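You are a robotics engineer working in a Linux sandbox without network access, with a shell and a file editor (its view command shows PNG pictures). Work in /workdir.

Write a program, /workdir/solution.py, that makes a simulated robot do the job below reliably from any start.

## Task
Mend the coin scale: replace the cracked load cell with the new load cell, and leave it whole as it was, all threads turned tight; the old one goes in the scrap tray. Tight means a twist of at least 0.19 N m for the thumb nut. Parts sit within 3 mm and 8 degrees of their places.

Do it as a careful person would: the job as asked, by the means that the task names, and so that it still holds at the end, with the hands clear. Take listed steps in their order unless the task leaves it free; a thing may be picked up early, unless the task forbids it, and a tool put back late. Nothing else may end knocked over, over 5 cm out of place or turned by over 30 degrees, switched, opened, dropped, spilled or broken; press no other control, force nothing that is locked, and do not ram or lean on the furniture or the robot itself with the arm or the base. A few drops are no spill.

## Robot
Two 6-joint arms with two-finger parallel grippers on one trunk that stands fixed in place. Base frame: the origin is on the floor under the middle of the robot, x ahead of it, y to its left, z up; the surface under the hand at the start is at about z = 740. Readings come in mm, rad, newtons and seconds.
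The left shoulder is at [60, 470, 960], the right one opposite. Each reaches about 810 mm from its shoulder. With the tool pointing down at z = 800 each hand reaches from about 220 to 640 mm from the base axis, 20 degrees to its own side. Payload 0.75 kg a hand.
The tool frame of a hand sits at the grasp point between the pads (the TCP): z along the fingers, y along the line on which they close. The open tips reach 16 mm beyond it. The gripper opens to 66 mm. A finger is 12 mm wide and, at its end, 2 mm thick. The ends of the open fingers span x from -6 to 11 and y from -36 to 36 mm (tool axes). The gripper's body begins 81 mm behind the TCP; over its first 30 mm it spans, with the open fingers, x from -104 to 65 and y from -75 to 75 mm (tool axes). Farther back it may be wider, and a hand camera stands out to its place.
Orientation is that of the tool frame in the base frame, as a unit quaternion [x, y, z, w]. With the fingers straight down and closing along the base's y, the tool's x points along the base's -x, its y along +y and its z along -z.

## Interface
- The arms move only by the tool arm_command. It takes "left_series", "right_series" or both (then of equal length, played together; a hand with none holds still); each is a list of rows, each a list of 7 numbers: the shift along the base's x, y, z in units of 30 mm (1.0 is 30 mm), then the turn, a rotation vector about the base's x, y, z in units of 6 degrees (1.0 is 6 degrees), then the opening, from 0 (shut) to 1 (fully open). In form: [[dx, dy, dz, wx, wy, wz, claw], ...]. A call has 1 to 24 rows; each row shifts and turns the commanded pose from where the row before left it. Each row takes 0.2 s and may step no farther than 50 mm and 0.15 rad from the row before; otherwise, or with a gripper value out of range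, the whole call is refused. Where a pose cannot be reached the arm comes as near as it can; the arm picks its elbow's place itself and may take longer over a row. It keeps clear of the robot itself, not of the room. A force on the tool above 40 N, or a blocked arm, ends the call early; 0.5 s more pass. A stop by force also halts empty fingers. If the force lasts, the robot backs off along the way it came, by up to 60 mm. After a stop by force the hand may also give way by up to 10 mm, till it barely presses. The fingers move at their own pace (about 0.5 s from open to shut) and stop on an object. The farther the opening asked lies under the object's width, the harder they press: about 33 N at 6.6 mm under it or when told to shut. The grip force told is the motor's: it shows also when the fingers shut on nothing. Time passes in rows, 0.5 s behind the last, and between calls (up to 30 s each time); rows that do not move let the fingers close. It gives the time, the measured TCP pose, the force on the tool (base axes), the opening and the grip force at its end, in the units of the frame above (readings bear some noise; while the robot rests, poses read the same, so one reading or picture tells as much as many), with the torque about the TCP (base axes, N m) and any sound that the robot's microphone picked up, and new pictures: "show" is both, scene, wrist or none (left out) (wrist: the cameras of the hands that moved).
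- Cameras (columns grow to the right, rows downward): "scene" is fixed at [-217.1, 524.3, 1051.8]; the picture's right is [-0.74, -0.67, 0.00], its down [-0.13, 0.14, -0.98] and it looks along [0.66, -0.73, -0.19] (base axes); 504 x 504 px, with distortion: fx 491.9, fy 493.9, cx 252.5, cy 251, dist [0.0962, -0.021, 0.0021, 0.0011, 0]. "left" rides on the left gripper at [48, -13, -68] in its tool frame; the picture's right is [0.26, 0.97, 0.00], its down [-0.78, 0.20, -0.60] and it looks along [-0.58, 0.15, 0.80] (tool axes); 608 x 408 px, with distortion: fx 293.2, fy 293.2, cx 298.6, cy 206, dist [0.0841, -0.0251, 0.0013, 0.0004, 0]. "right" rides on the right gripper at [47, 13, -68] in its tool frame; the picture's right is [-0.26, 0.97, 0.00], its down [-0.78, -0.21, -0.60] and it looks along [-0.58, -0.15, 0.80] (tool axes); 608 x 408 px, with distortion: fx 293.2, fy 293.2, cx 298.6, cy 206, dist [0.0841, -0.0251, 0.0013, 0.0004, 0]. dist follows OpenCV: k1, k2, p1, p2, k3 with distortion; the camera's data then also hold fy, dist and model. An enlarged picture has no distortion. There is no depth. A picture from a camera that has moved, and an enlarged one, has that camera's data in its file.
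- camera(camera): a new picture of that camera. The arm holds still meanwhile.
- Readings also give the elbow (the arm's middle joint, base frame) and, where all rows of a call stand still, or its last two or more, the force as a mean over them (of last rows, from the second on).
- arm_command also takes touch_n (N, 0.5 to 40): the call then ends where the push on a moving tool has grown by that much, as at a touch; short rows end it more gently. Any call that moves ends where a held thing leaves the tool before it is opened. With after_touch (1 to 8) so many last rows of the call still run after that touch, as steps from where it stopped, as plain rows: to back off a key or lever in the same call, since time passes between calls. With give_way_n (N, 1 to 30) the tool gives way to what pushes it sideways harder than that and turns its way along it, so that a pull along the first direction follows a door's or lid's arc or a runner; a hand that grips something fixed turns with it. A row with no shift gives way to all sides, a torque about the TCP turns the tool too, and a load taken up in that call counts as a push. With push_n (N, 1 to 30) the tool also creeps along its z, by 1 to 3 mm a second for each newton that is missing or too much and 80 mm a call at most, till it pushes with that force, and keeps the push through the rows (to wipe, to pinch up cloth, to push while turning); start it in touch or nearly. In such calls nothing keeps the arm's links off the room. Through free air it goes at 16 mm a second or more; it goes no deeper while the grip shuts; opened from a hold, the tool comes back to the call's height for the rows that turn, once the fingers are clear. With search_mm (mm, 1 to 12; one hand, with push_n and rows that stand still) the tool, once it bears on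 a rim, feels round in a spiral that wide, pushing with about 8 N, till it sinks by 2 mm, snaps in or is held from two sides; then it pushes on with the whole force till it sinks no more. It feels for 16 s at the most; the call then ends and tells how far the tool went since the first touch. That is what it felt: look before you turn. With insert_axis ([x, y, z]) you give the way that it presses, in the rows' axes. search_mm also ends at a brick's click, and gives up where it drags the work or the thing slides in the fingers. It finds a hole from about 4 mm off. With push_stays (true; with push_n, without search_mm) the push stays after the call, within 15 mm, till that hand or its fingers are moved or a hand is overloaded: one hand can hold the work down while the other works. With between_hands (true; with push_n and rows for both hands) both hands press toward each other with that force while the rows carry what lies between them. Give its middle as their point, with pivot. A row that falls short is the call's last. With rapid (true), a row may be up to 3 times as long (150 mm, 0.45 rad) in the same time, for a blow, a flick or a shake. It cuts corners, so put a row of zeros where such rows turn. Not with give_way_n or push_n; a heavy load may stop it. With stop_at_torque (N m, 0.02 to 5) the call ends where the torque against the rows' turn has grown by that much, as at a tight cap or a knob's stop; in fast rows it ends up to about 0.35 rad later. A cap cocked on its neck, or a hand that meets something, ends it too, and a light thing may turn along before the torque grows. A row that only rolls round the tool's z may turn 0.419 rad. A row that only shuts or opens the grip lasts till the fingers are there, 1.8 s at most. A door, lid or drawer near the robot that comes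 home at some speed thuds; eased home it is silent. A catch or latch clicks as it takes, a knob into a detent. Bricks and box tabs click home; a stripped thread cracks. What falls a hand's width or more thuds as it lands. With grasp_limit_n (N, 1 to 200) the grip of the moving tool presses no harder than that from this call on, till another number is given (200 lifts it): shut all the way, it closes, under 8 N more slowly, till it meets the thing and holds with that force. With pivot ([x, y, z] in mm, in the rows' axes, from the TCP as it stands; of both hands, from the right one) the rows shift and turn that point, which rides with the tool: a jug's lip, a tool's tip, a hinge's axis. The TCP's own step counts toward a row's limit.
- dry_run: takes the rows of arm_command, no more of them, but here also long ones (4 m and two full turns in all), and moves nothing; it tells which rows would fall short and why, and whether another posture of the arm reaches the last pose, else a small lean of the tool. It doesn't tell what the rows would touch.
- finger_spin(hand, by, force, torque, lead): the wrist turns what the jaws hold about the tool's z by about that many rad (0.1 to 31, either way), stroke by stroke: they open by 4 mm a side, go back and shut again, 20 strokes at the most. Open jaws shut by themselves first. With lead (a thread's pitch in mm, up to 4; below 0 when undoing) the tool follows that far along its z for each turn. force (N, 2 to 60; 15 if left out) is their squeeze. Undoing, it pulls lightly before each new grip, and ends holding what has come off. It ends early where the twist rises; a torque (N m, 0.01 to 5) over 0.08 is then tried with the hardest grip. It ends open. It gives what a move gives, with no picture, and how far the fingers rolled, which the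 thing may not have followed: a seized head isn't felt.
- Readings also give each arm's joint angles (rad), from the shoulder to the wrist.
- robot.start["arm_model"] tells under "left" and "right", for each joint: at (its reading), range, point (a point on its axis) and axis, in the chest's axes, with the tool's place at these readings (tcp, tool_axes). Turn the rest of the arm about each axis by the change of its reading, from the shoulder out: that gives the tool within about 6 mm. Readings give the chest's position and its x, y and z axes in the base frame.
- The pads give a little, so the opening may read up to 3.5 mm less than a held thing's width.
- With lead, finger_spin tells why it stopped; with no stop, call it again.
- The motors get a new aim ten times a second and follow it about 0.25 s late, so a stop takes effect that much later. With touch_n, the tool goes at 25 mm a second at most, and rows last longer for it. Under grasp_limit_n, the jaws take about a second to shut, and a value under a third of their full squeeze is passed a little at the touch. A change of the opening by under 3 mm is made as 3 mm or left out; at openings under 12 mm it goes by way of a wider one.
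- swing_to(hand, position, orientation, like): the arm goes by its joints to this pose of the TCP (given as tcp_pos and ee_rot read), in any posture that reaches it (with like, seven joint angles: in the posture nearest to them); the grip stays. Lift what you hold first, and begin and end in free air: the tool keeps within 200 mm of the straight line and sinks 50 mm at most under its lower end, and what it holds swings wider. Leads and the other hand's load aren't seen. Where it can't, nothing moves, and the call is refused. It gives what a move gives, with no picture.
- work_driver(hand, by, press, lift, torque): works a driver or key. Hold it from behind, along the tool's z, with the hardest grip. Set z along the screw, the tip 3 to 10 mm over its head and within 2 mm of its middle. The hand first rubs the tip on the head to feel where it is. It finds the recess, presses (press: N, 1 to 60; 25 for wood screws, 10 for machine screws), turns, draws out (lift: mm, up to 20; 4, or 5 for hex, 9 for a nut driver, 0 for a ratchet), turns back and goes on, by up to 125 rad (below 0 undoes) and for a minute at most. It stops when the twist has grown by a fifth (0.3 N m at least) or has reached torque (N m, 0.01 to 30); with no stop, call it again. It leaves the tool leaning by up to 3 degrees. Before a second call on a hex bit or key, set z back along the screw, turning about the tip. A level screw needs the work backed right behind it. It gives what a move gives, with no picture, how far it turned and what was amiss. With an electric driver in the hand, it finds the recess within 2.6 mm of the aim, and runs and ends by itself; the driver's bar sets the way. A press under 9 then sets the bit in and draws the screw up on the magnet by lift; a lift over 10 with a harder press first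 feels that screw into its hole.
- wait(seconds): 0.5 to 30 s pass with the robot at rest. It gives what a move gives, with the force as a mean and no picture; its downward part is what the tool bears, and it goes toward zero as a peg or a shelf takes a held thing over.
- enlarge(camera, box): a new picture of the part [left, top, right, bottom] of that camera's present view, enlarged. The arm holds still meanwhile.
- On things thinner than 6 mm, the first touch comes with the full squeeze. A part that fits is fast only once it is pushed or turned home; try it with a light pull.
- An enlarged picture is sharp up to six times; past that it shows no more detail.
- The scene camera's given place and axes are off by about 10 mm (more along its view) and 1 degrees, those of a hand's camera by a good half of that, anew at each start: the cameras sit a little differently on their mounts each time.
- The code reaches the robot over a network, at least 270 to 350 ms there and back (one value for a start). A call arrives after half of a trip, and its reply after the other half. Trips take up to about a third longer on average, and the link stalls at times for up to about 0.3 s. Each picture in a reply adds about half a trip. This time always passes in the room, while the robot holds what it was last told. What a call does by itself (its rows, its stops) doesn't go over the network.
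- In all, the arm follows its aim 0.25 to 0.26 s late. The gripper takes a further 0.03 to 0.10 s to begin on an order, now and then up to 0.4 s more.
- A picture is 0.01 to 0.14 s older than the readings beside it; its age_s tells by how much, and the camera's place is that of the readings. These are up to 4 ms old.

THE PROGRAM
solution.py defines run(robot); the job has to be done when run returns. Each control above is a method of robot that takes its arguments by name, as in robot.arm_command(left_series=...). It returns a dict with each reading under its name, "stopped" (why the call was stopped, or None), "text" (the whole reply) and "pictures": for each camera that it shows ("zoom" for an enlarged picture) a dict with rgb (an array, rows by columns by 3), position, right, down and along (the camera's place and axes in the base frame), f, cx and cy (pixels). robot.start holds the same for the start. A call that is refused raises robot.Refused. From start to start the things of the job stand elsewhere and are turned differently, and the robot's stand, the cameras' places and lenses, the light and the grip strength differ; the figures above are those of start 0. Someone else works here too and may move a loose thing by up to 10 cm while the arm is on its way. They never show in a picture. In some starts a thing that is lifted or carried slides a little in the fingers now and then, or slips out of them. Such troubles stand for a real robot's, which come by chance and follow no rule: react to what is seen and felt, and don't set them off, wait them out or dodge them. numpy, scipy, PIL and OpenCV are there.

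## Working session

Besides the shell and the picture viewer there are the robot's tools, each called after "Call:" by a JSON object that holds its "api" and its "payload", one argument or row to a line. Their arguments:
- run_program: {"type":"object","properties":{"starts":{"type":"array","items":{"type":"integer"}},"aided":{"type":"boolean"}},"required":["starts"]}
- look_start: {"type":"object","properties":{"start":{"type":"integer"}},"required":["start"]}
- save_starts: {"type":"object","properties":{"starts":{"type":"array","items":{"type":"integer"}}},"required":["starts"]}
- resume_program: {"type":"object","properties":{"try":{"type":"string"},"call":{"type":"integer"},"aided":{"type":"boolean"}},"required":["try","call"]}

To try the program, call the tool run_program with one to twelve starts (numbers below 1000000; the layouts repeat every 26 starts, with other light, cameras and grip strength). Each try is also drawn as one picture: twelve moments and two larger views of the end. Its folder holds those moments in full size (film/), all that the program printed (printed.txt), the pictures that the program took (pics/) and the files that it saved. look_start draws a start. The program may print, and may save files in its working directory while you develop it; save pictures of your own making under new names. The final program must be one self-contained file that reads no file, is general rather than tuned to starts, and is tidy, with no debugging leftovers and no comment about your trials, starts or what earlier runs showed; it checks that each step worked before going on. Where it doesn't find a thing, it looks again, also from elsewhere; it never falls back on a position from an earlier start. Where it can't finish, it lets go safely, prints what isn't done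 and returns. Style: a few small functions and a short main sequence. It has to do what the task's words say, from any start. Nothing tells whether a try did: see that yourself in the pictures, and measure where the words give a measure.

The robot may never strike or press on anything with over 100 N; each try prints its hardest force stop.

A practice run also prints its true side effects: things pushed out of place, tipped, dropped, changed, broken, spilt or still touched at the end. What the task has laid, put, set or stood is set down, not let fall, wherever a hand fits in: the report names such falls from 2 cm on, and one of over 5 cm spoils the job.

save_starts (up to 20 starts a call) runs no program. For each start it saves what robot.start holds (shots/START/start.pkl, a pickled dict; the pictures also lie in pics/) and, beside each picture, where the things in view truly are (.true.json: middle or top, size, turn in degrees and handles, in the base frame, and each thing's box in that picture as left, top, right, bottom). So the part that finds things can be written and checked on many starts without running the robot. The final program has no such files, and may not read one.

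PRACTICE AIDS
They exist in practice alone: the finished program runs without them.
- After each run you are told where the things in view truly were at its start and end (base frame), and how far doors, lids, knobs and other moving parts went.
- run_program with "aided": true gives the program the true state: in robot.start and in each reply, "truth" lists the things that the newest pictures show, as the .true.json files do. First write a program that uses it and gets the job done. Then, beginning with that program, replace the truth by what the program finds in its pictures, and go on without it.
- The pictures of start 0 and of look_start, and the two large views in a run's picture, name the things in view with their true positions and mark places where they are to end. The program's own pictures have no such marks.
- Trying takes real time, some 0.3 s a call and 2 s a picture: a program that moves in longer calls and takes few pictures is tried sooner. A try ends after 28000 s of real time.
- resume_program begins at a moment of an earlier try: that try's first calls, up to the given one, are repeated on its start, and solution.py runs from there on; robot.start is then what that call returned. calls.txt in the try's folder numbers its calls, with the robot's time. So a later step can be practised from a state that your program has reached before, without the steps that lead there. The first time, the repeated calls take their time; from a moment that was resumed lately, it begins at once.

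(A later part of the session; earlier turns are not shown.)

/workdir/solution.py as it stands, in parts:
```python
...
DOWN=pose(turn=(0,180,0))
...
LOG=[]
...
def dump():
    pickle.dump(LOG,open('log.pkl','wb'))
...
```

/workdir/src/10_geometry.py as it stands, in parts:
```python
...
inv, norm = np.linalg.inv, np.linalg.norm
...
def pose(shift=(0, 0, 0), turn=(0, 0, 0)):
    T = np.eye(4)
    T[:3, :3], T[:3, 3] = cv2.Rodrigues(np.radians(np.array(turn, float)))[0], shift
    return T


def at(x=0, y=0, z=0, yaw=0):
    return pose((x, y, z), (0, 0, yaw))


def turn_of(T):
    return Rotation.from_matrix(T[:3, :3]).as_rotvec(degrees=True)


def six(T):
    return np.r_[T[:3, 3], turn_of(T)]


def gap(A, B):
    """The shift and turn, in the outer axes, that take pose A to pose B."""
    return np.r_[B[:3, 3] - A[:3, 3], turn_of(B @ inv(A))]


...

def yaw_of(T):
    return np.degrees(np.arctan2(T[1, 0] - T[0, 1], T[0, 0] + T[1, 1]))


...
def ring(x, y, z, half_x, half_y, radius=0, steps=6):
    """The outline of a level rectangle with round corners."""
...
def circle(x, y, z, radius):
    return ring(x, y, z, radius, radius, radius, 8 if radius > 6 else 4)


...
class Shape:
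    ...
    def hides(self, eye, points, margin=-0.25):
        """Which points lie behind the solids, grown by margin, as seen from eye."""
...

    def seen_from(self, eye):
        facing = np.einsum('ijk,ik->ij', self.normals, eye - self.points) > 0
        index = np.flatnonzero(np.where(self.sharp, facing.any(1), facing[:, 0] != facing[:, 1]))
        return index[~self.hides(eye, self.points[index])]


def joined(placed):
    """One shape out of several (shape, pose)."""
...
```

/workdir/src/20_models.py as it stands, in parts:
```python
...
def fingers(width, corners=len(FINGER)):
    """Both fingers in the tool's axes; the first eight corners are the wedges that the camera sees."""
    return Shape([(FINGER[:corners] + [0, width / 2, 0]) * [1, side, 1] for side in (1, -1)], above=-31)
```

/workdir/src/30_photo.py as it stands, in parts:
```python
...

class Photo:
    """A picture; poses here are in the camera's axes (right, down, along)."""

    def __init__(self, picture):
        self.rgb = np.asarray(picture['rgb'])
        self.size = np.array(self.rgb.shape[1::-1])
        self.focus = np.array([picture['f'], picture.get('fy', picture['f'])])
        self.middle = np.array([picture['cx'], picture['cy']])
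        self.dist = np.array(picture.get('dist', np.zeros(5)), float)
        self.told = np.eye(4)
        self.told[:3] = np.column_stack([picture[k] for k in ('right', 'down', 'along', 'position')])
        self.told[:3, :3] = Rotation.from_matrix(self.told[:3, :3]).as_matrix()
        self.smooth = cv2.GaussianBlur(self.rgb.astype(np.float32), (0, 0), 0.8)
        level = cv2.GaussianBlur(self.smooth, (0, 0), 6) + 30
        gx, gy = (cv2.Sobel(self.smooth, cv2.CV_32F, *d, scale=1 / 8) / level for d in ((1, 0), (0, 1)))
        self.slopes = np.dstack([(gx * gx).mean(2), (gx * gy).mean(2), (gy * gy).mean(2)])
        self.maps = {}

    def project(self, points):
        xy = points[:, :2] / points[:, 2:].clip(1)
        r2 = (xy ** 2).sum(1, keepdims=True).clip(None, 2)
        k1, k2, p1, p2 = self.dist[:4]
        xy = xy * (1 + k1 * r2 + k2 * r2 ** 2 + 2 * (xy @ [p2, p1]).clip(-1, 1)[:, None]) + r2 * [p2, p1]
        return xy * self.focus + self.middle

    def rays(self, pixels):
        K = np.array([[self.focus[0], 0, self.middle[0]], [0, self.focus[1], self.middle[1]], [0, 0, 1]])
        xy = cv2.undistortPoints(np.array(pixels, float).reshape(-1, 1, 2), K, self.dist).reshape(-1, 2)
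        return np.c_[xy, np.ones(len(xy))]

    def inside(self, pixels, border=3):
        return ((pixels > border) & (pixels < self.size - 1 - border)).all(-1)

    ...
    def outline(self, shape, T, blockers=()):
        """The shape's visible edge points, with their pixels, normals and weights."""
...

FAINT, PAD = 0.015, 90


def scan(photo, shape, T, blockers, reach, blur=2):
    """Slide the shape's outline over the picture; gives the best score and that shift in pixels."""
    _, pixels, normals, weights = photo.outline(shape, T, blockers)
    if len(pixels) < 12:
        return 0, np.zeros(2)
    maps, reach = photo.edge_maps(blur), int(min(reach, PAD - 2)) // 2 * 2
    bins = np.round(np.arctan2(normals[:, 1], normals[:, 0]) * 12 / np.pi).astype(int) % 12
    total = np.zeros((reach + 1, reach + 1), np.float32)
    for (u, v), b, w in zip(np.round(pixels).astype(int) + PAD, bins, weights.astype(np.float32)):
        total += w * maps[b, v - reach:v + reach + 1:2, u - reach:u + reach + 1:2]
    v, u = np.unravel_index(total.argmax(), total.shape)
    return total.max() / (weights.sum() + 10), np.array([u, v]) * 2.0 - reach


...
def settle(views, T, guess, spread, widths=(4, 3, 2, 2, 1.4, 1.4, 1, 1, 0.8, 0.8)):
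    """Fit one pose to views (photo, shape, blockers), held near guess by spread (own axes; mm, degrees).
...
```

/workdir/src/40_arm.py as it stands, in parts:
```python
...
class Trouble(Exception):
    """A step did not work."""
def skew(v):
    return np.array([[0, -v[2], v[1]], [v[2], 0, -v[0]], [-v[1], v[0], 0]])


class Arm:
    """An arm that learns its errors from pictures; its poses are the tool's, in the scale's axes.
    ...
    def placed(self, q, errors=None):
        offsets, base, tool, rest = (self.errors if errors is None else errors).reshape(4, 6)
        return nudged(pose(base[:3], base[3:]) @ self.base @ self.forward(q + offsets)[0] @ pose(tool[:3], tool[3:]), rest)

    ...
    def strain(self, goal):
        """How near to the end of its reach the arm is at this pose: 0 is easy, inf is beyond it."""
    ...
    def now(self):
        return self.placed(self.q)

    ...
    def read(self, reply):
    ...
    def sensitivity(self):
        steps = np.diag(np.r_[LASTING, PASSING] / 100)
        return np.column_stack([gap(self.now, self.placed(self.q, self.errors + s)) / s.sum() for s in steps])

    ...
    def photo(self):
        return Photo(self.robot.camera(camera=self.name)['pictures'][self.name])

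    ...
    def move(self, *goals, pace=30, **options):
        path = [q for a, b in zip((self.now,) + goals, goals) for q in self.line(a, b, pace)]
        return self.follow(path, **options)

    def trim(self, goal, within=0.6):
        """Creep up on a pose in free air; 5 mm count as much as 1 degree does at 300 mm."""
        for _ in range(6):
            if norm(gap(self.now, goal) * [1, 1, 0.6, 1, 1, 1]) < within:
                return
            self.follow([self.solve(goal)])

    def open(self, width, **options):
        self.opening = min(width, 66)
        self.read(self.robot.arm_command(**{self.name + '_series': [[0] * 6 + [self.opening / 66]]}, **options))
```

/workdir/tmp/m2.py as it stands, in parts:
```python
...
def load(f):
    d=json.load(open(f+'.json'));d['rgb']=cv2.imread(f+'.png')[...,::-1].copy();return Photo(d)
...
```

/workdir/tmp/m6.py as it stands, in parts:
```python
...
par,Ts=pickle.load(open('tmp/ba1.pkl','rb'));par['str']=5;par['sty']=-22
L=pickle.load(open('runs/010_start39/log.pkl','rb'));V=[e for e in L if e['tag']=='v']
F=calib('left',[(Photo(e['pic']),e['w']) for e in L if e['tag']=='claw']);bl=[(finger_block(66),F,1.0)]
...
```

View /workdir/tmp/a.png

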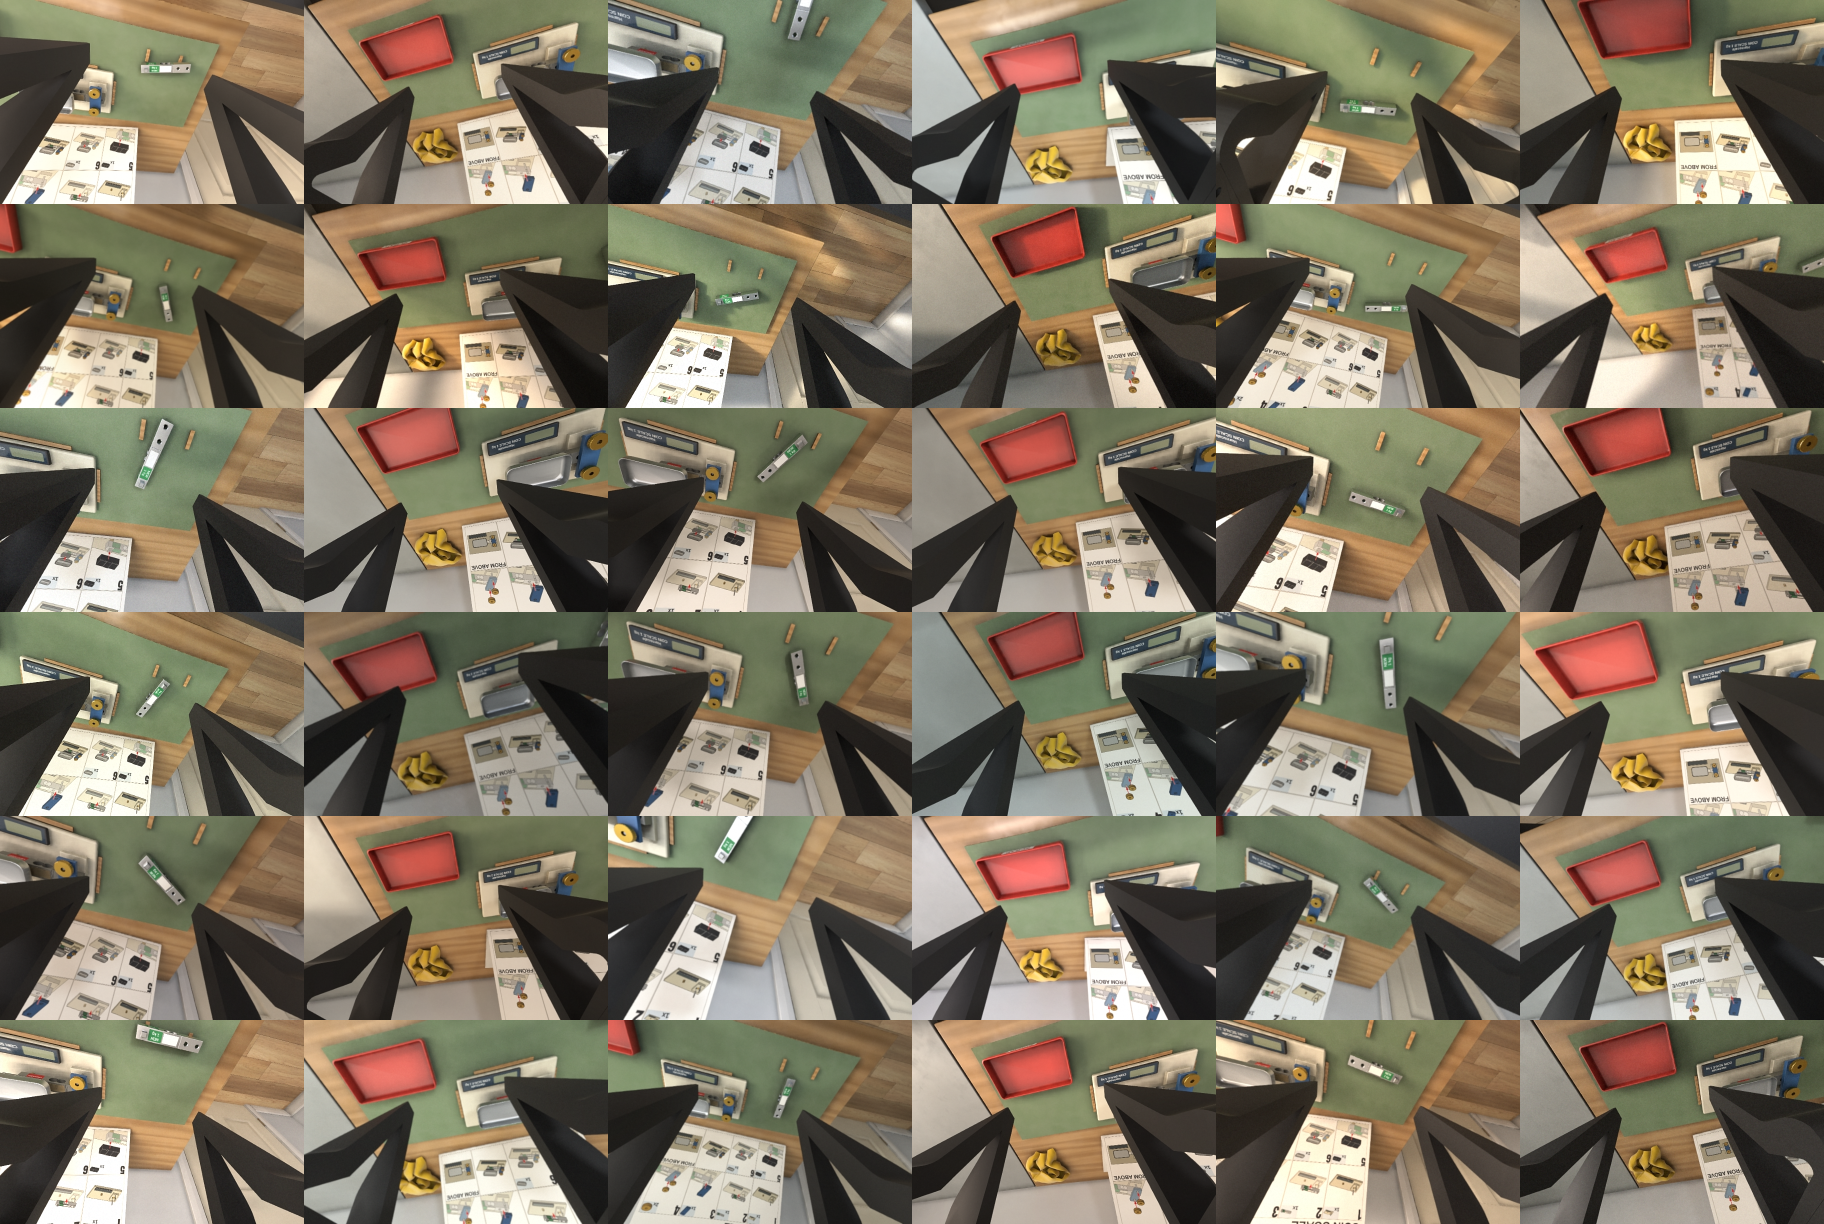

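```bash
cd /workdir; python3 - <<'E'
s=open('src/10_geometry.py').read()
s=s.replace('''    def seen_from(self, eye):''','''    def holds(self, points, margin):
        """Whether any of the points lies in the solids, grown by margin."""
        return any(((points @ planes[:, :3].T + planes[:, 3]).max(1) < margin).any() for planes in self.planes)

    def seen_from(self, eye):''')
s=s.replace('''def yaw_of(T):''','''def raised(T, height):
    return at(z=height) @ T


def yaw_of(T):''')
open('src/10_geometry.py','w').write(s)
s=open('src/30_photo.py').read()
s=s.replace('''class Photo:
''','''FAINT, PAD = 0.015, 90
# Tests on the logs of green over red, of green over blue, and of the brightness over the board's.
COLOURS = {'board': lambda a, b, c: np.hypot(a - 0.08, b - 0.27) < 0.11,
           'wood': lambda a, b, c: np.hypot(a + 0.27, b - 0.36) < 0.16,
           'green': lambda a, b, c: (a > 0.25) & (b > 0.08),
           'blue': lambda a, b, c: (a > 0.2) & (b < -0.15) & (c > -0.9),
           'brass': lambda a, b, c: (b > 0.45) & (a < -0.05),
           'red': lambda a, b, c: (a < -0.35) & (b < 0.25),
           'grey': lambda a, b, c: np.hypot(a, b) < 0.2,
           'black': lambda a, b, c: c < -0.35}


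class Photo:
''').replace('''FAINT, PAD = 0.015, 90


def scan''','''def scan''')
s=s.replace('''        self.maps = {}
''','''        red, green, blue = np.moveaxis(np.log(self.smooth + 12), 2, 0)
        self.tint, self.maps = np.dstack([green - red, green - blue, green]), {}
        board = np.hypot(green - red - 0.08, green - blue - 0.27) < 0.16
        self.tint -= np.median(self.tint[board], 0) - [0.08, 0.27, 0] if board.sum() > 5000 else [0, 0, 4.9]

    def colour(self, name):
        return COLOURS[name](*np.moveaxis(self.tint, 2, 0))

    def cover(self, blockers):
        """The pixels that these (shape, pose, margin) cover."""
        mask = np.zeros(self.rgb.shape[:2], np.uint8)
        for points in (carry(T, corners) for shape, T, _ in blockers for corners in shape.corners):
            if points[:, 2].min() > 2:
                cv2.fillConvexPoly(mask, cv2.convexHull(self.project(points).astype(np.int32)), 1)
        return cv2.dilate(mask, np.ones((9, 9), np.uint8)) > 0
''')
s+='''

def find(photo, shape, guess, blockers, spread, reach=0):
    """Fit a shape near its guessed pose, also after sliding it by up to reach pixels."""
    starts = [guess]
    if reach > 4:
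        depth = carry(guess, shape.points)[:, 2].mean()
        starts.append(pose(np.r_[scan(photo, shape, guess, blockers, reach)[1] * depth / photo.focus, 0]) @ guess)
    return max((settle([(photo, shape, blockers)], T, guess, spread) for T in starts), key=lambda fit: fit[1])


def blobs(mask, least):
    """The middles of the mask's largest patches."""
    mask = cv2.morphologyEx(mask.astype(np.uint8), cv2.MORPH_OPEN, np.ones((3, 3), np.uint8))
    _, _, stats, middles = cv2.connectedComponentsWithStats(mask)
    areas = stats[1:, cv2.CC_STAT_AREA]
    return [middles[k + 1] for k in np.argsort(-areas)[:6] if areas[k] >= least]


def hunt(photo, view, shape, anchor, pixels, blockers, spread):
    """Fits of an upright shape, turned any way, whose point anchor shows near one of the pixels."""
    camera, tries = inv(view), []
    for pixel in pixels:
        ray = camera[:3, :3] @ photo.rays([pixel])[0]
        if ray[2] < -0.3:
            depth = (anchor[2] - camera[2, 3]) / ray[2]
            for yaw in range(0, 360, 8):
                T = view @ at(*(camera[:2, 3] + depth * ray[:2]), 0, yaw) @ at(-anchor[0], -anchor[1])
                score, shift = scan(photo, shape, T, blockers, 26, 3)
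                tries.append((score, pose(np.r_[shift * depth / photo.focus, 0]) @ T))
    best = sorted(tries, key=lambda t: -t[0])[:6]
    widths = (8, 6, 4, 3, 2, 2, 1.4, 1, 1)
    return sorted((settle([(photo, shape, blockers)], T, T, spread, widths) for _, T in best), key=lambda fit: -fit[1])
'''
open('src/30_photo.py','w').write(s)
E
cat > src/50_bench.py <<'E'
# ---------------------------------------------------------------- what lies on the bench

class Thing:
    """A loose thing; its pose is in the scale's axes, or in the tool's while an arm holds it."""

    def __init__(self, name, shape, colour, mark, width=0, yaws=(), spots=(0,), low=0, seat=None):
        self.name, self.shape, self.colour, self.mark = name, shape, colour, mark
        self.width, self.yaws, self.spots, self.low = width, yaws, spots, low
        self.pose, self.seated, self.holder = seat, seat is not None, None

    def looks_right(self, photo, T, blockers):
        """Whether the thing's mark has its colour in the picture, as far as it shows."""
        points = carry(T, self.mark)
        pixels = photo.project(points)
        u, v = pixels[photo.inside(pixels) & ~hidden(points, blockers)].round().astype(int).T
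        return len(u) < 4 or photo.colour(self.colour)[v, u].mean() > 0.35


def hidden(points, blockers):
    """Which points, in the camera's axes, lie behind one of the blockers."""
    behind = points[:, 2] < 20
    for shape, T, margin in blockers:
        behind |= shape.hides(inv(T)[:3, 3], carry(inv(T), points), margin)
    return behind


def upright(x, y, z, yaw=0, lean=0):
    """A tool pose whose camera looks along yaw, with the fingers leaning that way."""
    return at(x, y, z, yaw) @ pose(turn=(0, -lean, 0)) @ DOWN


class Bench:
    CELLS = np.stack(np.meshgrid(np.arange(-188, 100, 4.0), np.arange(-368, 370, 4.0), [0], indexing='ij'), -1)[:, :, 0]

    def __init__(self, robot):
        self.arms = [Arm(robot, 'left'), Arm(robot, 'right')]
        self.free = np.zeros(self.CELLS.shape[:2], bool)
        cell = dict(width=22, yaws=(90, -90), spots=(22, 10, -22), low=5)
        self.old = Thing('cracked load cell', CELL, 'grey', ring(0, 45, 22, 8, 5, 3), seat=at(0, 27, 28), **cell)
        self.new = Thing('new load cell', CELL, 'green', ring(0, -30, 22, 7.5, 11.5, 6), **cell)
        self.plate = Thing('clamp plate', PLATE, 'blue', ring(0, 0, 9, 12, 10, 8), 28, (0, 180), low=2.5,
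                           seat=at(0, STUD_Y, 50))
        self.nuts = [Thing('thumb nut', NUT, 'brass', circle(0, 0, 12.4, 9), 26, range(-180, 180, 15), low=3,
                           seat=at(x, STUD_Y, 59)) for x in (-STUD_X, STUD_X)]
        self.carrier = Thing('scoop carrier', CARRIER, 'black', ring(0, 0, 20, 10, 24, 9), 30, (90, -90), low=5,
                             seat=at(0, -25, 50))
        self.scoop = Thing('coin scoop', SCOOP, 'grey', ring(0, 0, 24, 14, 30, 12), 56, (90, -90), low=13,
                           seat=at(0, -25, 62.3))
        self.tray = Thing('scrap tray', TRAY, 'red', ring(0, 0, 28, 36, 80, 30))
        self.things = [self.old, self.new, self.plate, *self.nuts, self.carrier, self.scoop, self.tray]

    def lying(self, but=()):
        return [t for t in self.things if t.pose is not None and not t.holder and t not in but]

    def blockers(self, arm, but=()):
        """What may hide things from this arm's camera, the scale's base aside."""
        view = arm.view
        held = [(t.shape, arm.mount @ t.pose, 1.5) for t in self.things if t.holder is arm and t not in but]
        return ([(fingers(round(arm.width)), arm.mount, 1.0)] + held
                + [(t.shape, view @ t.pose, 0.3) for t in self.lying(but)])

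    def sight_scale(self, arm, photo, start=None):
        """Correct the arm's errors by the scale as the picture shows it."""
        seated = [t for t in self.things if t.seated]
        shape = joined([(BASE, np.eye(4))] + [(t.shape, t.pose) for t in seated])
        lever, H = np.eye(6), arm.sensitivity()
        lever[:3, 3:] = -np.radians(skew(arm.now[:3, 3]))
        doubt = np.sqrt(np.diag(inv(lever) @ H @ arm.doubt @ H.T @ inv(lever).T))
        T, share, cover = find(photo, shape, arm.view if start is None else start, self.blockers(arm, seated),
                               3 * doubt + [2, 2, 2, 0.5, 0.5, 0.5], 8 + 6 * norm(doubt[:3]))
        noise = 4 * lever @ cover @ lever.T + np.diag(np.square([0.1, 0.1, 0.1, 0.04, 0.04, 0.04]))
        return share > 0.5 and arm.learn(inv(T) @ arm.mount, noise)

    def chart(self, arm, photo):
        """Note which of the board's cells the picture shows bare."""
        points = carry(arm.view, self.CELLS.reshape(-1, 3))
        pixels = photo.project(points)
        index = np.flatnonzero(photo.inside(pixels) & (points[:, 2] > 0.4 * norm(points, axis=1)) & (points[:, 2] < 400))
        u, v = pixels[index].round().astype(int).T
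        shown = ~photo.cover(self.blockers(arm) + [(BASE, arm.view, 0)])[v, u]
        self.free.flat[index[shown]] = photo.colour('board')[v, u][shown]

    def look(self, arm):
        photo = arm.photo()
        photo.fixed = self.sight_scale(arm, photo)
        self.chart(arm, photo)
        return photo

    def spot(self, arm, photo, thing, spread, reach=0):
        """Fit a thing near where it was last known; tells whether it is there."""
        frame = arm.mount if thing.holder else arm.view
        blockers = self.blockers(arm, [thing]) + [(BASE, arm.view, -1)]
        T, share, _ = find(photo, thing.shape, frame @ thing.pose, blockers, spread, reach)
        if share < 0.5 or not thing.looks_right(photo, T, blockers):
            return False
        thing.pose = inv(frame) @ T
        return True

    def discover(self, arm, photo, thing):
        """Look for a thing anywhere in the picture."""
        blockers = self.blockers(arm, [thing]) + [(BASE, arm.view, -1)]
        pixels = blobs(photo.colour(thing.colour) & ~photo.cover(blockers), 40)
        anchor = thing.mark.mean(0)
        for T, share, _ in hunt(photo, arm.view, thing.shape, anchor, pixels, blockers, (20, 20, 5, 4, 4, 15)):
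            whole = len(photo.outline(thing.shape, T, blockers)[0]) / len(thing.shape.seen_from(inv(T)[:3, 3]))
            if share > 0.55 and whole > 0.7 and thing.looks_right(photo, T, blockers):
                thing.pose = inv(arm.view) @ T
                return True
        return False


# ---------------------------------------------------------------- getting to know the bench

def rest(arm):
    """Take the hand up and out of the other one's way."""
    goal = arm.base @ upright(270, 450 * arm.side, 970, -30 * arm.side)
    arm.move(raised(arm.now, max(0, 130 - arm.now[2, 3])), goal)


def calibrate_camera(arm):
    """Find the camera's true place on the hand from the fingers in its pictures."""
    views = []
    for width in (15, 40, 66):
        arm.open(width)
        arm.robot.wait(seconds=0.5)
        photo = arm.photo()
        arm.read(photo.reply)
        views.append((photo, fingers(arm.width, 8), ()))
    fits = []
    for depth in range(-24, 25, 6):
        T = at(z=depth) @ arm.mount
        shift = scan(*views[-1][:2], T, (), 60, 3)[1]
        T = pose(np.r_[shift * (97 + depth) / photo.focus, 0]) @ T
        fits.append(settle(views, T, arm.mount, (6, 6, 6, 0.5, 0.5, 0.5), (8, 6, 4, 3, 2, 2, 1.4, 1, 1)))
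    T, share, _ = max(fits, key=lambda fit: fit[1])
    if share > 0.5:
        arm.mount = T
    return share > 0.5


def find_scale(bench, arm):
    """Look for the scale by its blue plate, and move the arm's axes to it."""
    photo = arm.photo()
    shape = joined([(BASE, np.eye(4))] + [(t.shape, t.pose) for t in bench.things if t.seated])
    blockers = [(fingers(66), arm.mount, 1.0)]
    pixels = blobs(photo.colour('blue') & ~photo.cover(blockers), 25)
    for T, share, _ in hunt(photo, arm.view, shape, (0, STUD_Y, 57), pixels, blockers, (30, 30, 30, 6, 6, 10))[:1]:
        if share > 0.6:
            found = inv(arm.view) @ T
            arm.base = inv(at(*found[:2, 3], 0, yaw_of(found))) @ arm.base
            return bench.sight_scale(arm, photo, T)
    return False


def get_bearings(bench, arm):
    calibrated = False
    for x, y, yaw in ((370, 120, -40), (390, 20, 0), (370, 200, -10), (400, 40, -70), (300, 100, -20)):
        arm.move(arm.base @ upright(x, y * arm.side, 970, yaw * arm.side, 5))
        calibrated = calibrated or calibrate_camera(arm)
        if calibrated and find_scale(bench, arm):
            return
    raise Trouble(f'the {arm.name} camera did not find the scale')


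def viewpoints(arm):
    """Poses from which this arm's camera sees its side of the board."""
    poses = [upright(x, y * arm.side, z, yaw * arm.side, lean) for x, y, z, yaw, lean in (
        (-120, 20, 190, 0, -10), (-60, 90, 150, -75, 10), (20, 200, 170, -120, 0), (-40, 230, 220, -45, -10),
        (-140, 240, 230, -10, -5), (-150, 130, 200, 30, 0), (-60, 110, 230, 70, 0))]
    return [T for T in poses if arm.strain(T) < np.inf]


def survey(bench):
    """Let each arm learn its errors, chart the board, and find the new cell and the tray."""
    for arm in bench.arms:
        arm.base = at(z=-749)
        rest(arm)
    for arm in bench.arms[::-1]:
        get_bearings(bench, arm)
        for T in viewpoints(arm):
            arm.move(T)
            photo = bench.look(arm)
            for thing in (bench.new, bench.tray):
                if thing.pose is None:
                    bench.discover(arm, photo, thing)
        rest(arm)
E
python3 - <<'E'
s=open('/workdir/src/40_arm.py').read()
s=s.replace('''        return Photo(self.robot.camera(camera=self.name)['pictures'][self.name])''','''        reply = self.robot.camera(camera=self.name)
        photo = Photo(reply['pictures'][self.name])
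        photo.reply = reply
        return photo''')
open('/workdir/src/40_arm.py','w').write(s)
E
mkdir -p dev; cat > dev/log.py <<'E'
# ================================================================ development only
import pickle,time,os,traceback,base64,zlib
np.set_printoptions(suppress=True,precision=2,linewidth=220)
_f=open('log.txt','w');LOG=[];CALL=[0,0.0];TRUTH={}
def say(*a): print('[%d %.0fs]'%tuple(CALL),*a,file=_f,flush=True)
class Spy:
    def __init__(s,r): s._r=r;s.start=r.start;s.Refused=r.Refused
    def __getattr__(s,n):
        f=getattr(s._r,n)
        def g(**kw):
            CALL[0]+=1;r=f(**kw);CALL[1]=r.get('clock',CALL[1])
            t=r.get('truth')
            if t: TRUTH['t']=t if isinstance(t,list) else t['things']
            if n=='camera' and 'once' not in TRUTH: TRUTH['once']=1;say('camera keys',list(r))
            if n not in('arm_command','camera','wait','enlarge') or r.get('stopped') or 'sound' in r.get('text',''): say(n,{k:v for k,v in kw.items() if 'series' not in k},'->',' | '.join(l for l in r['text'].split('\n') if not l.startswith(('left_','right_','chest','clock'))))
            return r
        return g
def truth(name):
    return [t for t in TRUTH.get('t',[]) if t['name']==name]
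def s6(T): return np.r_[T[:3,3],turn_of(at(yaw=-yaw_of(T))@T)[:2],yaw_of(T)]
def wrap(cls,name,after):
    f=getattr(cls,name) if cls else globals()[name]
    def g(*a,**k):
        r=f(*a,**k);after(r,*a,**k);return r
    if cls: setattr(cls,name,g)
    else: globals()[name]=g
FIT=[None]
def _photo(r,arm): r.call=CALL[0];r.hand=arm.name
wrap(Arm,'photo',_photo)
def _find(r,photo,shape,guess,blockers,spread,reach=0):
    FIT[0]=r;LOG.append(dict(kind='fit',call=photo.call,hand=photo.hand,T=r[0],guess=guess,share=r[1],px=photo.outline(shape,r[0],blockers)[1].astype(np.float32),px0=photo.outline(shape,guess,blockers)[1].astype(np.float32),spread=spread,reach=reach))
wrap(None,'find',_find)
_learn=Arm.learn
def learn(arm,seen,noise):
    m=gap(arm.now,seen);ok=_learn(arm,seen,noise);say('  scale',arm.name,'share %.2f'%FIT[0][1],'miss',m,'sd',np.sqrt(np.diag(noise)),'' if ok else 'REFUSED');return ok
Arm.learn=learn
def _sight(r,bench,arm,photo,start=None):
    if not r: say('  scale not seen, share %.2f'%FIT[0][1],len(LOG[-1]['px']))
    LOG.append(dict(kind='look',call=photo.call,hand=arm.name,view=arm.view,mount=arm.mount,q=arm.q,width=arm.width,things=[(t.name,t.pose,t.holder and t.holder.name,t.seated) for t in bench.things],truth=TRUTH.get('t')))
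wrap(Bench,'sight_scale',_sight)
def _spot(r,bench,arm,photo,thing,*a,**k):
    L=LOG[-1];say('  spot',thing.name,'held' if thing.holder else '',r,'share %.2f'%FIT[0][1],'n',len(L['px']),'moved',six(inv(L['guess'])@L['T']),'at',s6(arm.now@thing.pose if thing.holder else thing.pose))
wrap(Bench,'spot',_spot)
def _disc(r,bench,arm,photo,thing): say('  discover',thing.name,r,s6(thing.pose) if r else '')
wrap(Bench,'discover',_disc)
def _hunt(r,photo,view,shape,anchor,pixels,blockers,spread):
    say('  hunt',len(pixels),[round(f[1],2) for f in r])
    if r: LOG.append(dict(kind='fit',call=photo.call,hand=photo.hand,T=r[0][0],guess=r[0][0],share=r[0][1],px=photo.outline(shape,r[0][0],blockers)[1],px0=np.array(pixels)))
wrap(None,'hunt',_hunt)
def _follow(r,arm,path,free=True,**o):
    g=arm.placed(path[-1]);say('move',arm.name,len(path),'to',g[:3,3],'err',gap(g,arm.now),'dq',((arm.q-path[-1])*1000).round(1),'F',arm.force,'M',arm.moment,'w',arm.width,o or '',r or '')
wrap(Arm,'follow',_follow)
def _open(r,arm,width,**o): say('open',arm.name,width,'->',arm.width,arm.reply[arm.name+'_grasp_force'],'F',arm.force,'M',arm.moment,'at',arm.now[:3,3])
wrap(Arm,'open',_open)
def snapshot(bench,tag):
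    S=dict(arms=[{k:v for k,v in a.__dict__.items() if k not in('robot','reply')} for a in bench.arms],free=bench.free,things=[{k:(v and v.name if k=='holder' else v) for k,v in t.__dict__.items() if k in('pose','seated','holder','grip')} for t in bench.things],call=CALL[0])
    LOG.append(dict(kind='snap',tag=tag,call=CALL[0],state=S));say('=== snapshot',tag)
def restore(bench,blob):
    S=pickle.loads(zlib.decompress(base64.b64decode(blob)))
    for a,d in zip(bench.arms,S['arms']): a.__dict__.update(d)
    bench.free=S['free'];CALL[0]=S['call']
    for t,d in zip(bench.things,S['things']):
        t.__dict__.update(d);t.holder=t.holder and [a for a in bench.arms if a.name==t.holder][0]
def harness(main):
    def run(robot):
        t=time.process_time()
        try: main(Spy(robot))
        except Exception: say(traceback.format_exc());print(traceback.format_exc()[-600:])
        finally: say('cpu',time.process_time()-t);pickle.dump(LOG,open('log.pkl','wb'))
    return run
E
cat > tools/build.py <<'E'
"""build.py [exp.py] [run tag]  -> solution.py; without arguments the final program"""
import sys,glob,pickle,zlib,base64
parts=[open(f).read().strip('\n') for f in sorted(glob.glob('/workdir/src/*.py'))]
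if len(sys.argv)>1:
    parts.append(open('/workdir/dev/log.py').read())
    if len(sys.argv)>2:
        L=pickle.load(open(glob.glob(f'/workdir/runs/{sys.argv[2]}*/log.pkl')[0],'rb'))
        e=[e for e in L if e['kind']=='snap' and e['tag']==sys.argv[3]][-1]
        parts.append('BLOB=%r'%base64.b64encode(zlib.compress(pickle.dumps(e['state']))));print('resume at call',e['call'])
    parts.append(open(sys.argv[1]).read())
open('/workdir/solution.py','w').write('\n\n\n'.join(parts)+'\n')
compile(open('/workdir/solution.py').read(),'s','exec')
E
cat > tools/show.py <<'E'
"""show.py run [calls...] : overlays of the fits"""
import sys,glob,pickle,cv2,numpy as np,os
d=glob.glob(f'/workdir/runs/{sys.argv[1]}*')[0];L=pickle.load(open(d+'/log.pkl','rb'))
K=float(os.environ.get('K',1));N=int(os.environ.get('N',3));OFF=int(os.environ.get('OFF',0));RAW=os.environ.get('RAW')
files={int(os.path.basename(f).split('_')[0])+OFF:f for f in glob.glob(d+'/pics/*.png')}
calls=[]
for a in sys.argv[2:]:
    if '-' in a: x,y=map(int,a.split('-'));calls+=[c for c in sorted(files) if x<=c<=y]
    else: calls.append(int(a))
ims=[]
for c in calls:
    im=cv2.imread(files[c]);im=((im/255.)**0.8*255).astype(np.uint8);im=cv2.resize(im,None,fx=K,fy=K,interpolation=cv2.INTER_CUBIC);t=str(c)
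    for i,e in enumerate([e for e in L if e['kind']=='fit' and e['call']==c]):
        t+=' %.2f'%e['share']
        if not RAW:
          for p in (e['px']+0.5)*K-0.5: cv2.circle(im,tuple(np.round(p*16).astype(int)),10,[(0,0,255),(255,0,255),(0,255,255),(255,255,0)][i%4],-1,cv2.LINE_AA,4)
    cv2.putText(im,t,(5,20),0,0.6,(0,0,0),4);cv2.putText(im,t,(5,20),0,0.6,(0,255,255),1)
    if os.environ.get('CROP'):
        x0,y0,x1,y1=[int(int(v)*K) for v in os.environ['CROP'].split(',')];im=np.ascontiguousarray(im[y0:y1,x0:x1]);cv2.putText(im,t,(5,20),0,0.6,(0,0,0),4);cv2.putText(im,t,(5,20),0,0.6,(0,255,255),1)
    ims.append(im)
H=max(i.shape[0] for i in ims);W=max(i.shape[1] for i in ims);ims=[cv2.copyMakeBorder(i,0,H-i.shape[0],0,W-i.shape[1],0) for i in ims]
while len(ims)%N: ims.append(ims[0]*0)
cv2.imwrite('/workdir/tmp/a.png',np.vstack([np.hstack(ims[i:i+N]) for i in range(0,len(ims),N)]))
E
cat > exp/e5.py <<'E'
@harness
def run(robot):
    bench=Bench(robot)
    survey(bench)
    for a in bench.arms: say(a.name,a.errors.reshape(4,6)*[[1000],[1],[1],[1]],np.sqrt(np.diag(a.doubt)).reshape(4,6)*[[1000],[1],[1],[1]])
    cv2.imwrite('free.png',bench.free.astype(np.uint8)*255)
    snapshot(bench,'surveyed')
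    a=bench.arms[0]
    a.move(upright(-28,72,150,-45,0));bench.look(a)
    rng=np.random.default_rng(0)
    for k in range(6):
        g=upright(-28+rng.uniform(-3,3),72+rng.uniform(-3,3),105+rng.uniform(-3,3),-45,0)
        say('goal',g[:3,3])
        a.move(g);a.trim(g);bench.look(a);say('ERR',gap(g,a.now));a.trim(g,0.4);bench.look(a);say('ERR',gap(g,a.now))
E
python3 tools/build.py exp/e5.py
```

```text
(no output)
```

Call:
{"api": "run_program", "payload": {
  "starts": [13],
  "aided": true
}}

```text
start 13: the program ran to its end; ended at 20 s after 7 calls; force stops 0; side effects: none; picture: runs/012_start13/film.png
truly, at the start (base frame, mm): new load cell middle [433.0, 312.0, 765.0], turned -21.0 degrees; clamp plate middle [458.0, 152.0, 803.0], turned -90.0 degrees; scoop carrier middle [458.0, 55.0, 809.0], turned -90.0 degrees; coin scoop middle [458.0, 55.0, 825.0], turned -90.0 degrees; thumb nut middle [430.0, 152.0, 814.0], turned -90.0 degrees; thumb nut middle [486.0, 152.0, 814.0], turned -90.0 degrees; cracked load cell middle [458.0, 107.0, 793.0], turned -90.0 degrees; scrap top [343.0, -170.0, 753.0], turned -90.0 degrees; scrap tray middle [343.0, -170.0, 764.0], turned -90.0 degrees; repair job board middle [413.0, 80.0, 747.0], turned -90.0 degrees; coin scale base middle [458.0, 80.0, 783.0], turned -90.0 degrees; leaflet middle [709.0, 136.0, 873.0], turned -97.0 degrees
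truly, at the end (base frame, mm): new load cell middle [433.0, 312.0, 765.0], turned -21.0 degrees; clamp plate middle [458.0, 152.0, 803.0], turned -90.0 degrees; scoop carrier middle [458.0, 55.0, 809.0], turned -90.0 degrees; coin scoop middle [458.0, 55.0, 825.0], turned -90.0 degrees; thumb nut middle [430.0, 152.0, 814.0], turned -90.0 degrees; thumb nut middle [486.0, 152.0, 814.0], turned -90.0 degrees; cracked load cell middle [458.0, 107.0, 793.0], turned -90.0 degrees; scrap tray middle [343.0, -170.0, 764.0], turned -90.0 degrees; repair job board middle [413.0, 80.0, 747.0], turned -90.0 degrees; coin scale base middle [458.0, 80.0, 783.0], turned -90.0 degrees; duster middle [718.0, -248.0, 761.0], its own corners [[657.0, -275.0, 741.0], [623.0, -199.0, 744.0], [732.0, -299.0, 782.0], [773.0, -332.0, 741.0]], 21% lying open; leaflet middle [709.0, 136.0, 873.0], turned -97.0 degrees
   ~~~~~~^^^^^^^
  File "solution.py", line 715, in survey
    get_bearings(bench, arm)
    ~~~~~~~~~~~~^^^^^^^^^^^^
  File "solution.py", line 695, in get_bearings
    calibrated = calibrated or calibrate_camera(arm)
                               ~~~~~~~~~~~~~~~~^^^^^
  File "solution.py", line 663, in calibrate_camera
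    arm.read(photo.reply)
    ~~~~~~~~^^^^^^^^^^^^^
  File "solution.py", line 457, in read
    told = pose(reply[self.name + '_tcp_pos'], Rotation.from_quat(reply[self.name + '_ee_rot']).as_rotvec(True))
                ~~~~~^^^^^^^^^^^^^^^^^^^^^^^^
KeyError: 'right_tcp_pos'
```

```bash
cd /workdir; python3 - <<'E'
s=open('/workdir/src/40_arm.py').read()
s=s.replace('''        reply = self.robot.camera(camera=self.name)
        photo = Photo(reply['pictures'][self.name])
        photo.reply = reply
        return photo''','''        return Photo(self.robot.camera(camera=self.name)['pictures'][self.name])''')
s=s.replace('''        self.read(self.robot.arm_command(**{self.name + '_series': [[0] * 6 + [self.opening / 66]]}, **options))''','''        self.read(self.robot.arm_command(**{self.name + '_series': [[0] * 6 + [self.opening / 66]] * 2}, **options))''')
open('/workdir/src/40_arm.py','w').write(s)
s=open('/workdir/src/50_bench.py').read()
s=s.replace('''        arm.robot.wait(seconds=0.5)
        photo = arm.photo()
        arm.read(photo.reply)
''','''        photo = arm.photo()
''')
open('/workdir/src/50_bench.py','w').write(s)
E
cat runs/012*/log.txt; python3 tools/build.py exp/e5.py
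```

```text
[1 4s] move left 16 to [270. 450. 221.] err [ 0.9  -1.    6.   -1.2  -0.51 -0.02] dq [-14.7 -10.5 -13.   21.   13.  -20.8] F [ 4.  -1.3  1.9] M [-0.02 -0.06  0.05] w 65.9  
[3 13s] move right 35 to [ 270. -450.  221.] err [-0.   -0.6   8.4   1.14  0.19  0.02] dq [-21.8  -7.7 -23.3  20.7  32.9 -27.5] F [3.7 0.8 0.7] M [ 0.03  0.07 -0.08] w 65.9  
[4 17s] move right 17 to [ 370. -120.  221.] err [ -6.6    0.3  -12.7   -0.88   0.78  -0.24] dq [ 11.5   8.6  29.   -0.9 -16.9  16.1] F [-4.  -4.9 -2.3] M [ 0.02 -0.06  0.05] w 65.9  
[5 19s] open right 15 -> 15.2 0.1 F [-3.1 -4.5  0.2] M [-0.1   0.02 -0.02] at [ 362.6 -117.8  208.3]
[7 20s] camera keys ['stopped', 'text', 'taken', 'truth', 'pictures']
[7 20s] Traceback (most recent call last):
  File "solution.py", line 791, in run
    try: main(Spy(robot))
         ~~~~^^^^^^^^^^^^
  File "solution.py", line 801, in run
    survey(bench)
    ~~~~~~^^^^^^^
  File "solution.py", line 715, in survey
    get_bearings(bench, arm)
    ~~~~~~~~~~~~^^^^^^^^^^^^
  File "solution.py", line 695, in get_bearings
    calibrated = calibrated or calibrate_camera(arm)
                               ~~~~~~~~~~~~~~~~^^^^^
  File "solution.py", line 663, in calibrate_camera
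    arm.read(photo.reply)
    ~~~~~~~~^^^^^^^^^^^^^
  File "solution.py", line 457, in read
    told = pose(reply[self.name + '_tcp_pos'], Rotation.from_quat(reply[self.name + '_ee_rot']).as_rotvec(True))
                ~~~~~^^^^^^^^^^^^^^^^^^^^^^^^
KeyError: 'right_tcp_pos'

[7 20s] cpu 0.26637533700000005
```

Call:
{"api": "run_program", "payload": {
  "starts": [13],
  "aided": true
}}

```text
start 13: the program ran to its end; ended at 237 s after 145 calls; force stops 0; side effects: none; picture: runs/013_start13/film.png
truly, at the start (base frame, mm): new load cell middle [433.0, 312.0, 765.0], turned -21.0 degrees; clamp plate middle [458.0, 152.0, 803.0], turned -90.0 degrees; scoop carrier middle [458.0, 55.0, 809.0], turned -90.0 degrees; coin scoop middle [458.0, 55.0, 825.0], turned -90.0 degrees; thumb nut middle [430.0, 152.0, 814.0], turned -90.0 degrees; thumb nut middle [486.0, 152.0, 814.0], turned -90.0 degrees; cracked load cell middle [458.0, 107.0, 793.0], turned -90.0 degrees; scrap top [343.0, -170.0, 753.0], turned -90.0 degrees; scrap tray middle [343.0, -170.0, 764.0], turned -90.0 degrees; repair job board middle [413.0, 80.0, 747.0], turned -90.0 degrees; coin scale base middle [458.0, 80.0, 783.0], turned -90.0 degrees; leaflet middle [709.0, 136.0, 873.0], turned -97.0 degrees
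truly, at the end (base frame, mm): new load cell middle [433.0, 312.0, 765.0], turned -21.0 degrees; clamp plate middle [458.0, 152.0, 803.0], turned -90.0 degrees; scoop carrier middle [458.0, 55.0, 809.0], turned -90.0 degrees; coin scoop middle [458.0, 55.0, 825.0], turned -90.0 degrees; thumb nut middle [430.0, 152.0, 814.0], turned -90.0 degrees; thumb nut middle [486.0, 152.0, 814.0], turned -90.0 degrees; cracked load cell middle [458.0, 107.0, 793.0], turned -90.0 degrees; coin scale base middle [458.0, 80.0, 783.0], turned -90.0 degrees; repair job board middle [413.0, 80.0, 747.0], turned -90.0 degrees; leaflet middle [709.0, 136.0, 873.0], turned -97.0 degrees; scrap tray middle [343.0, -170.0, 764.0], turned -90.0 degrees
```

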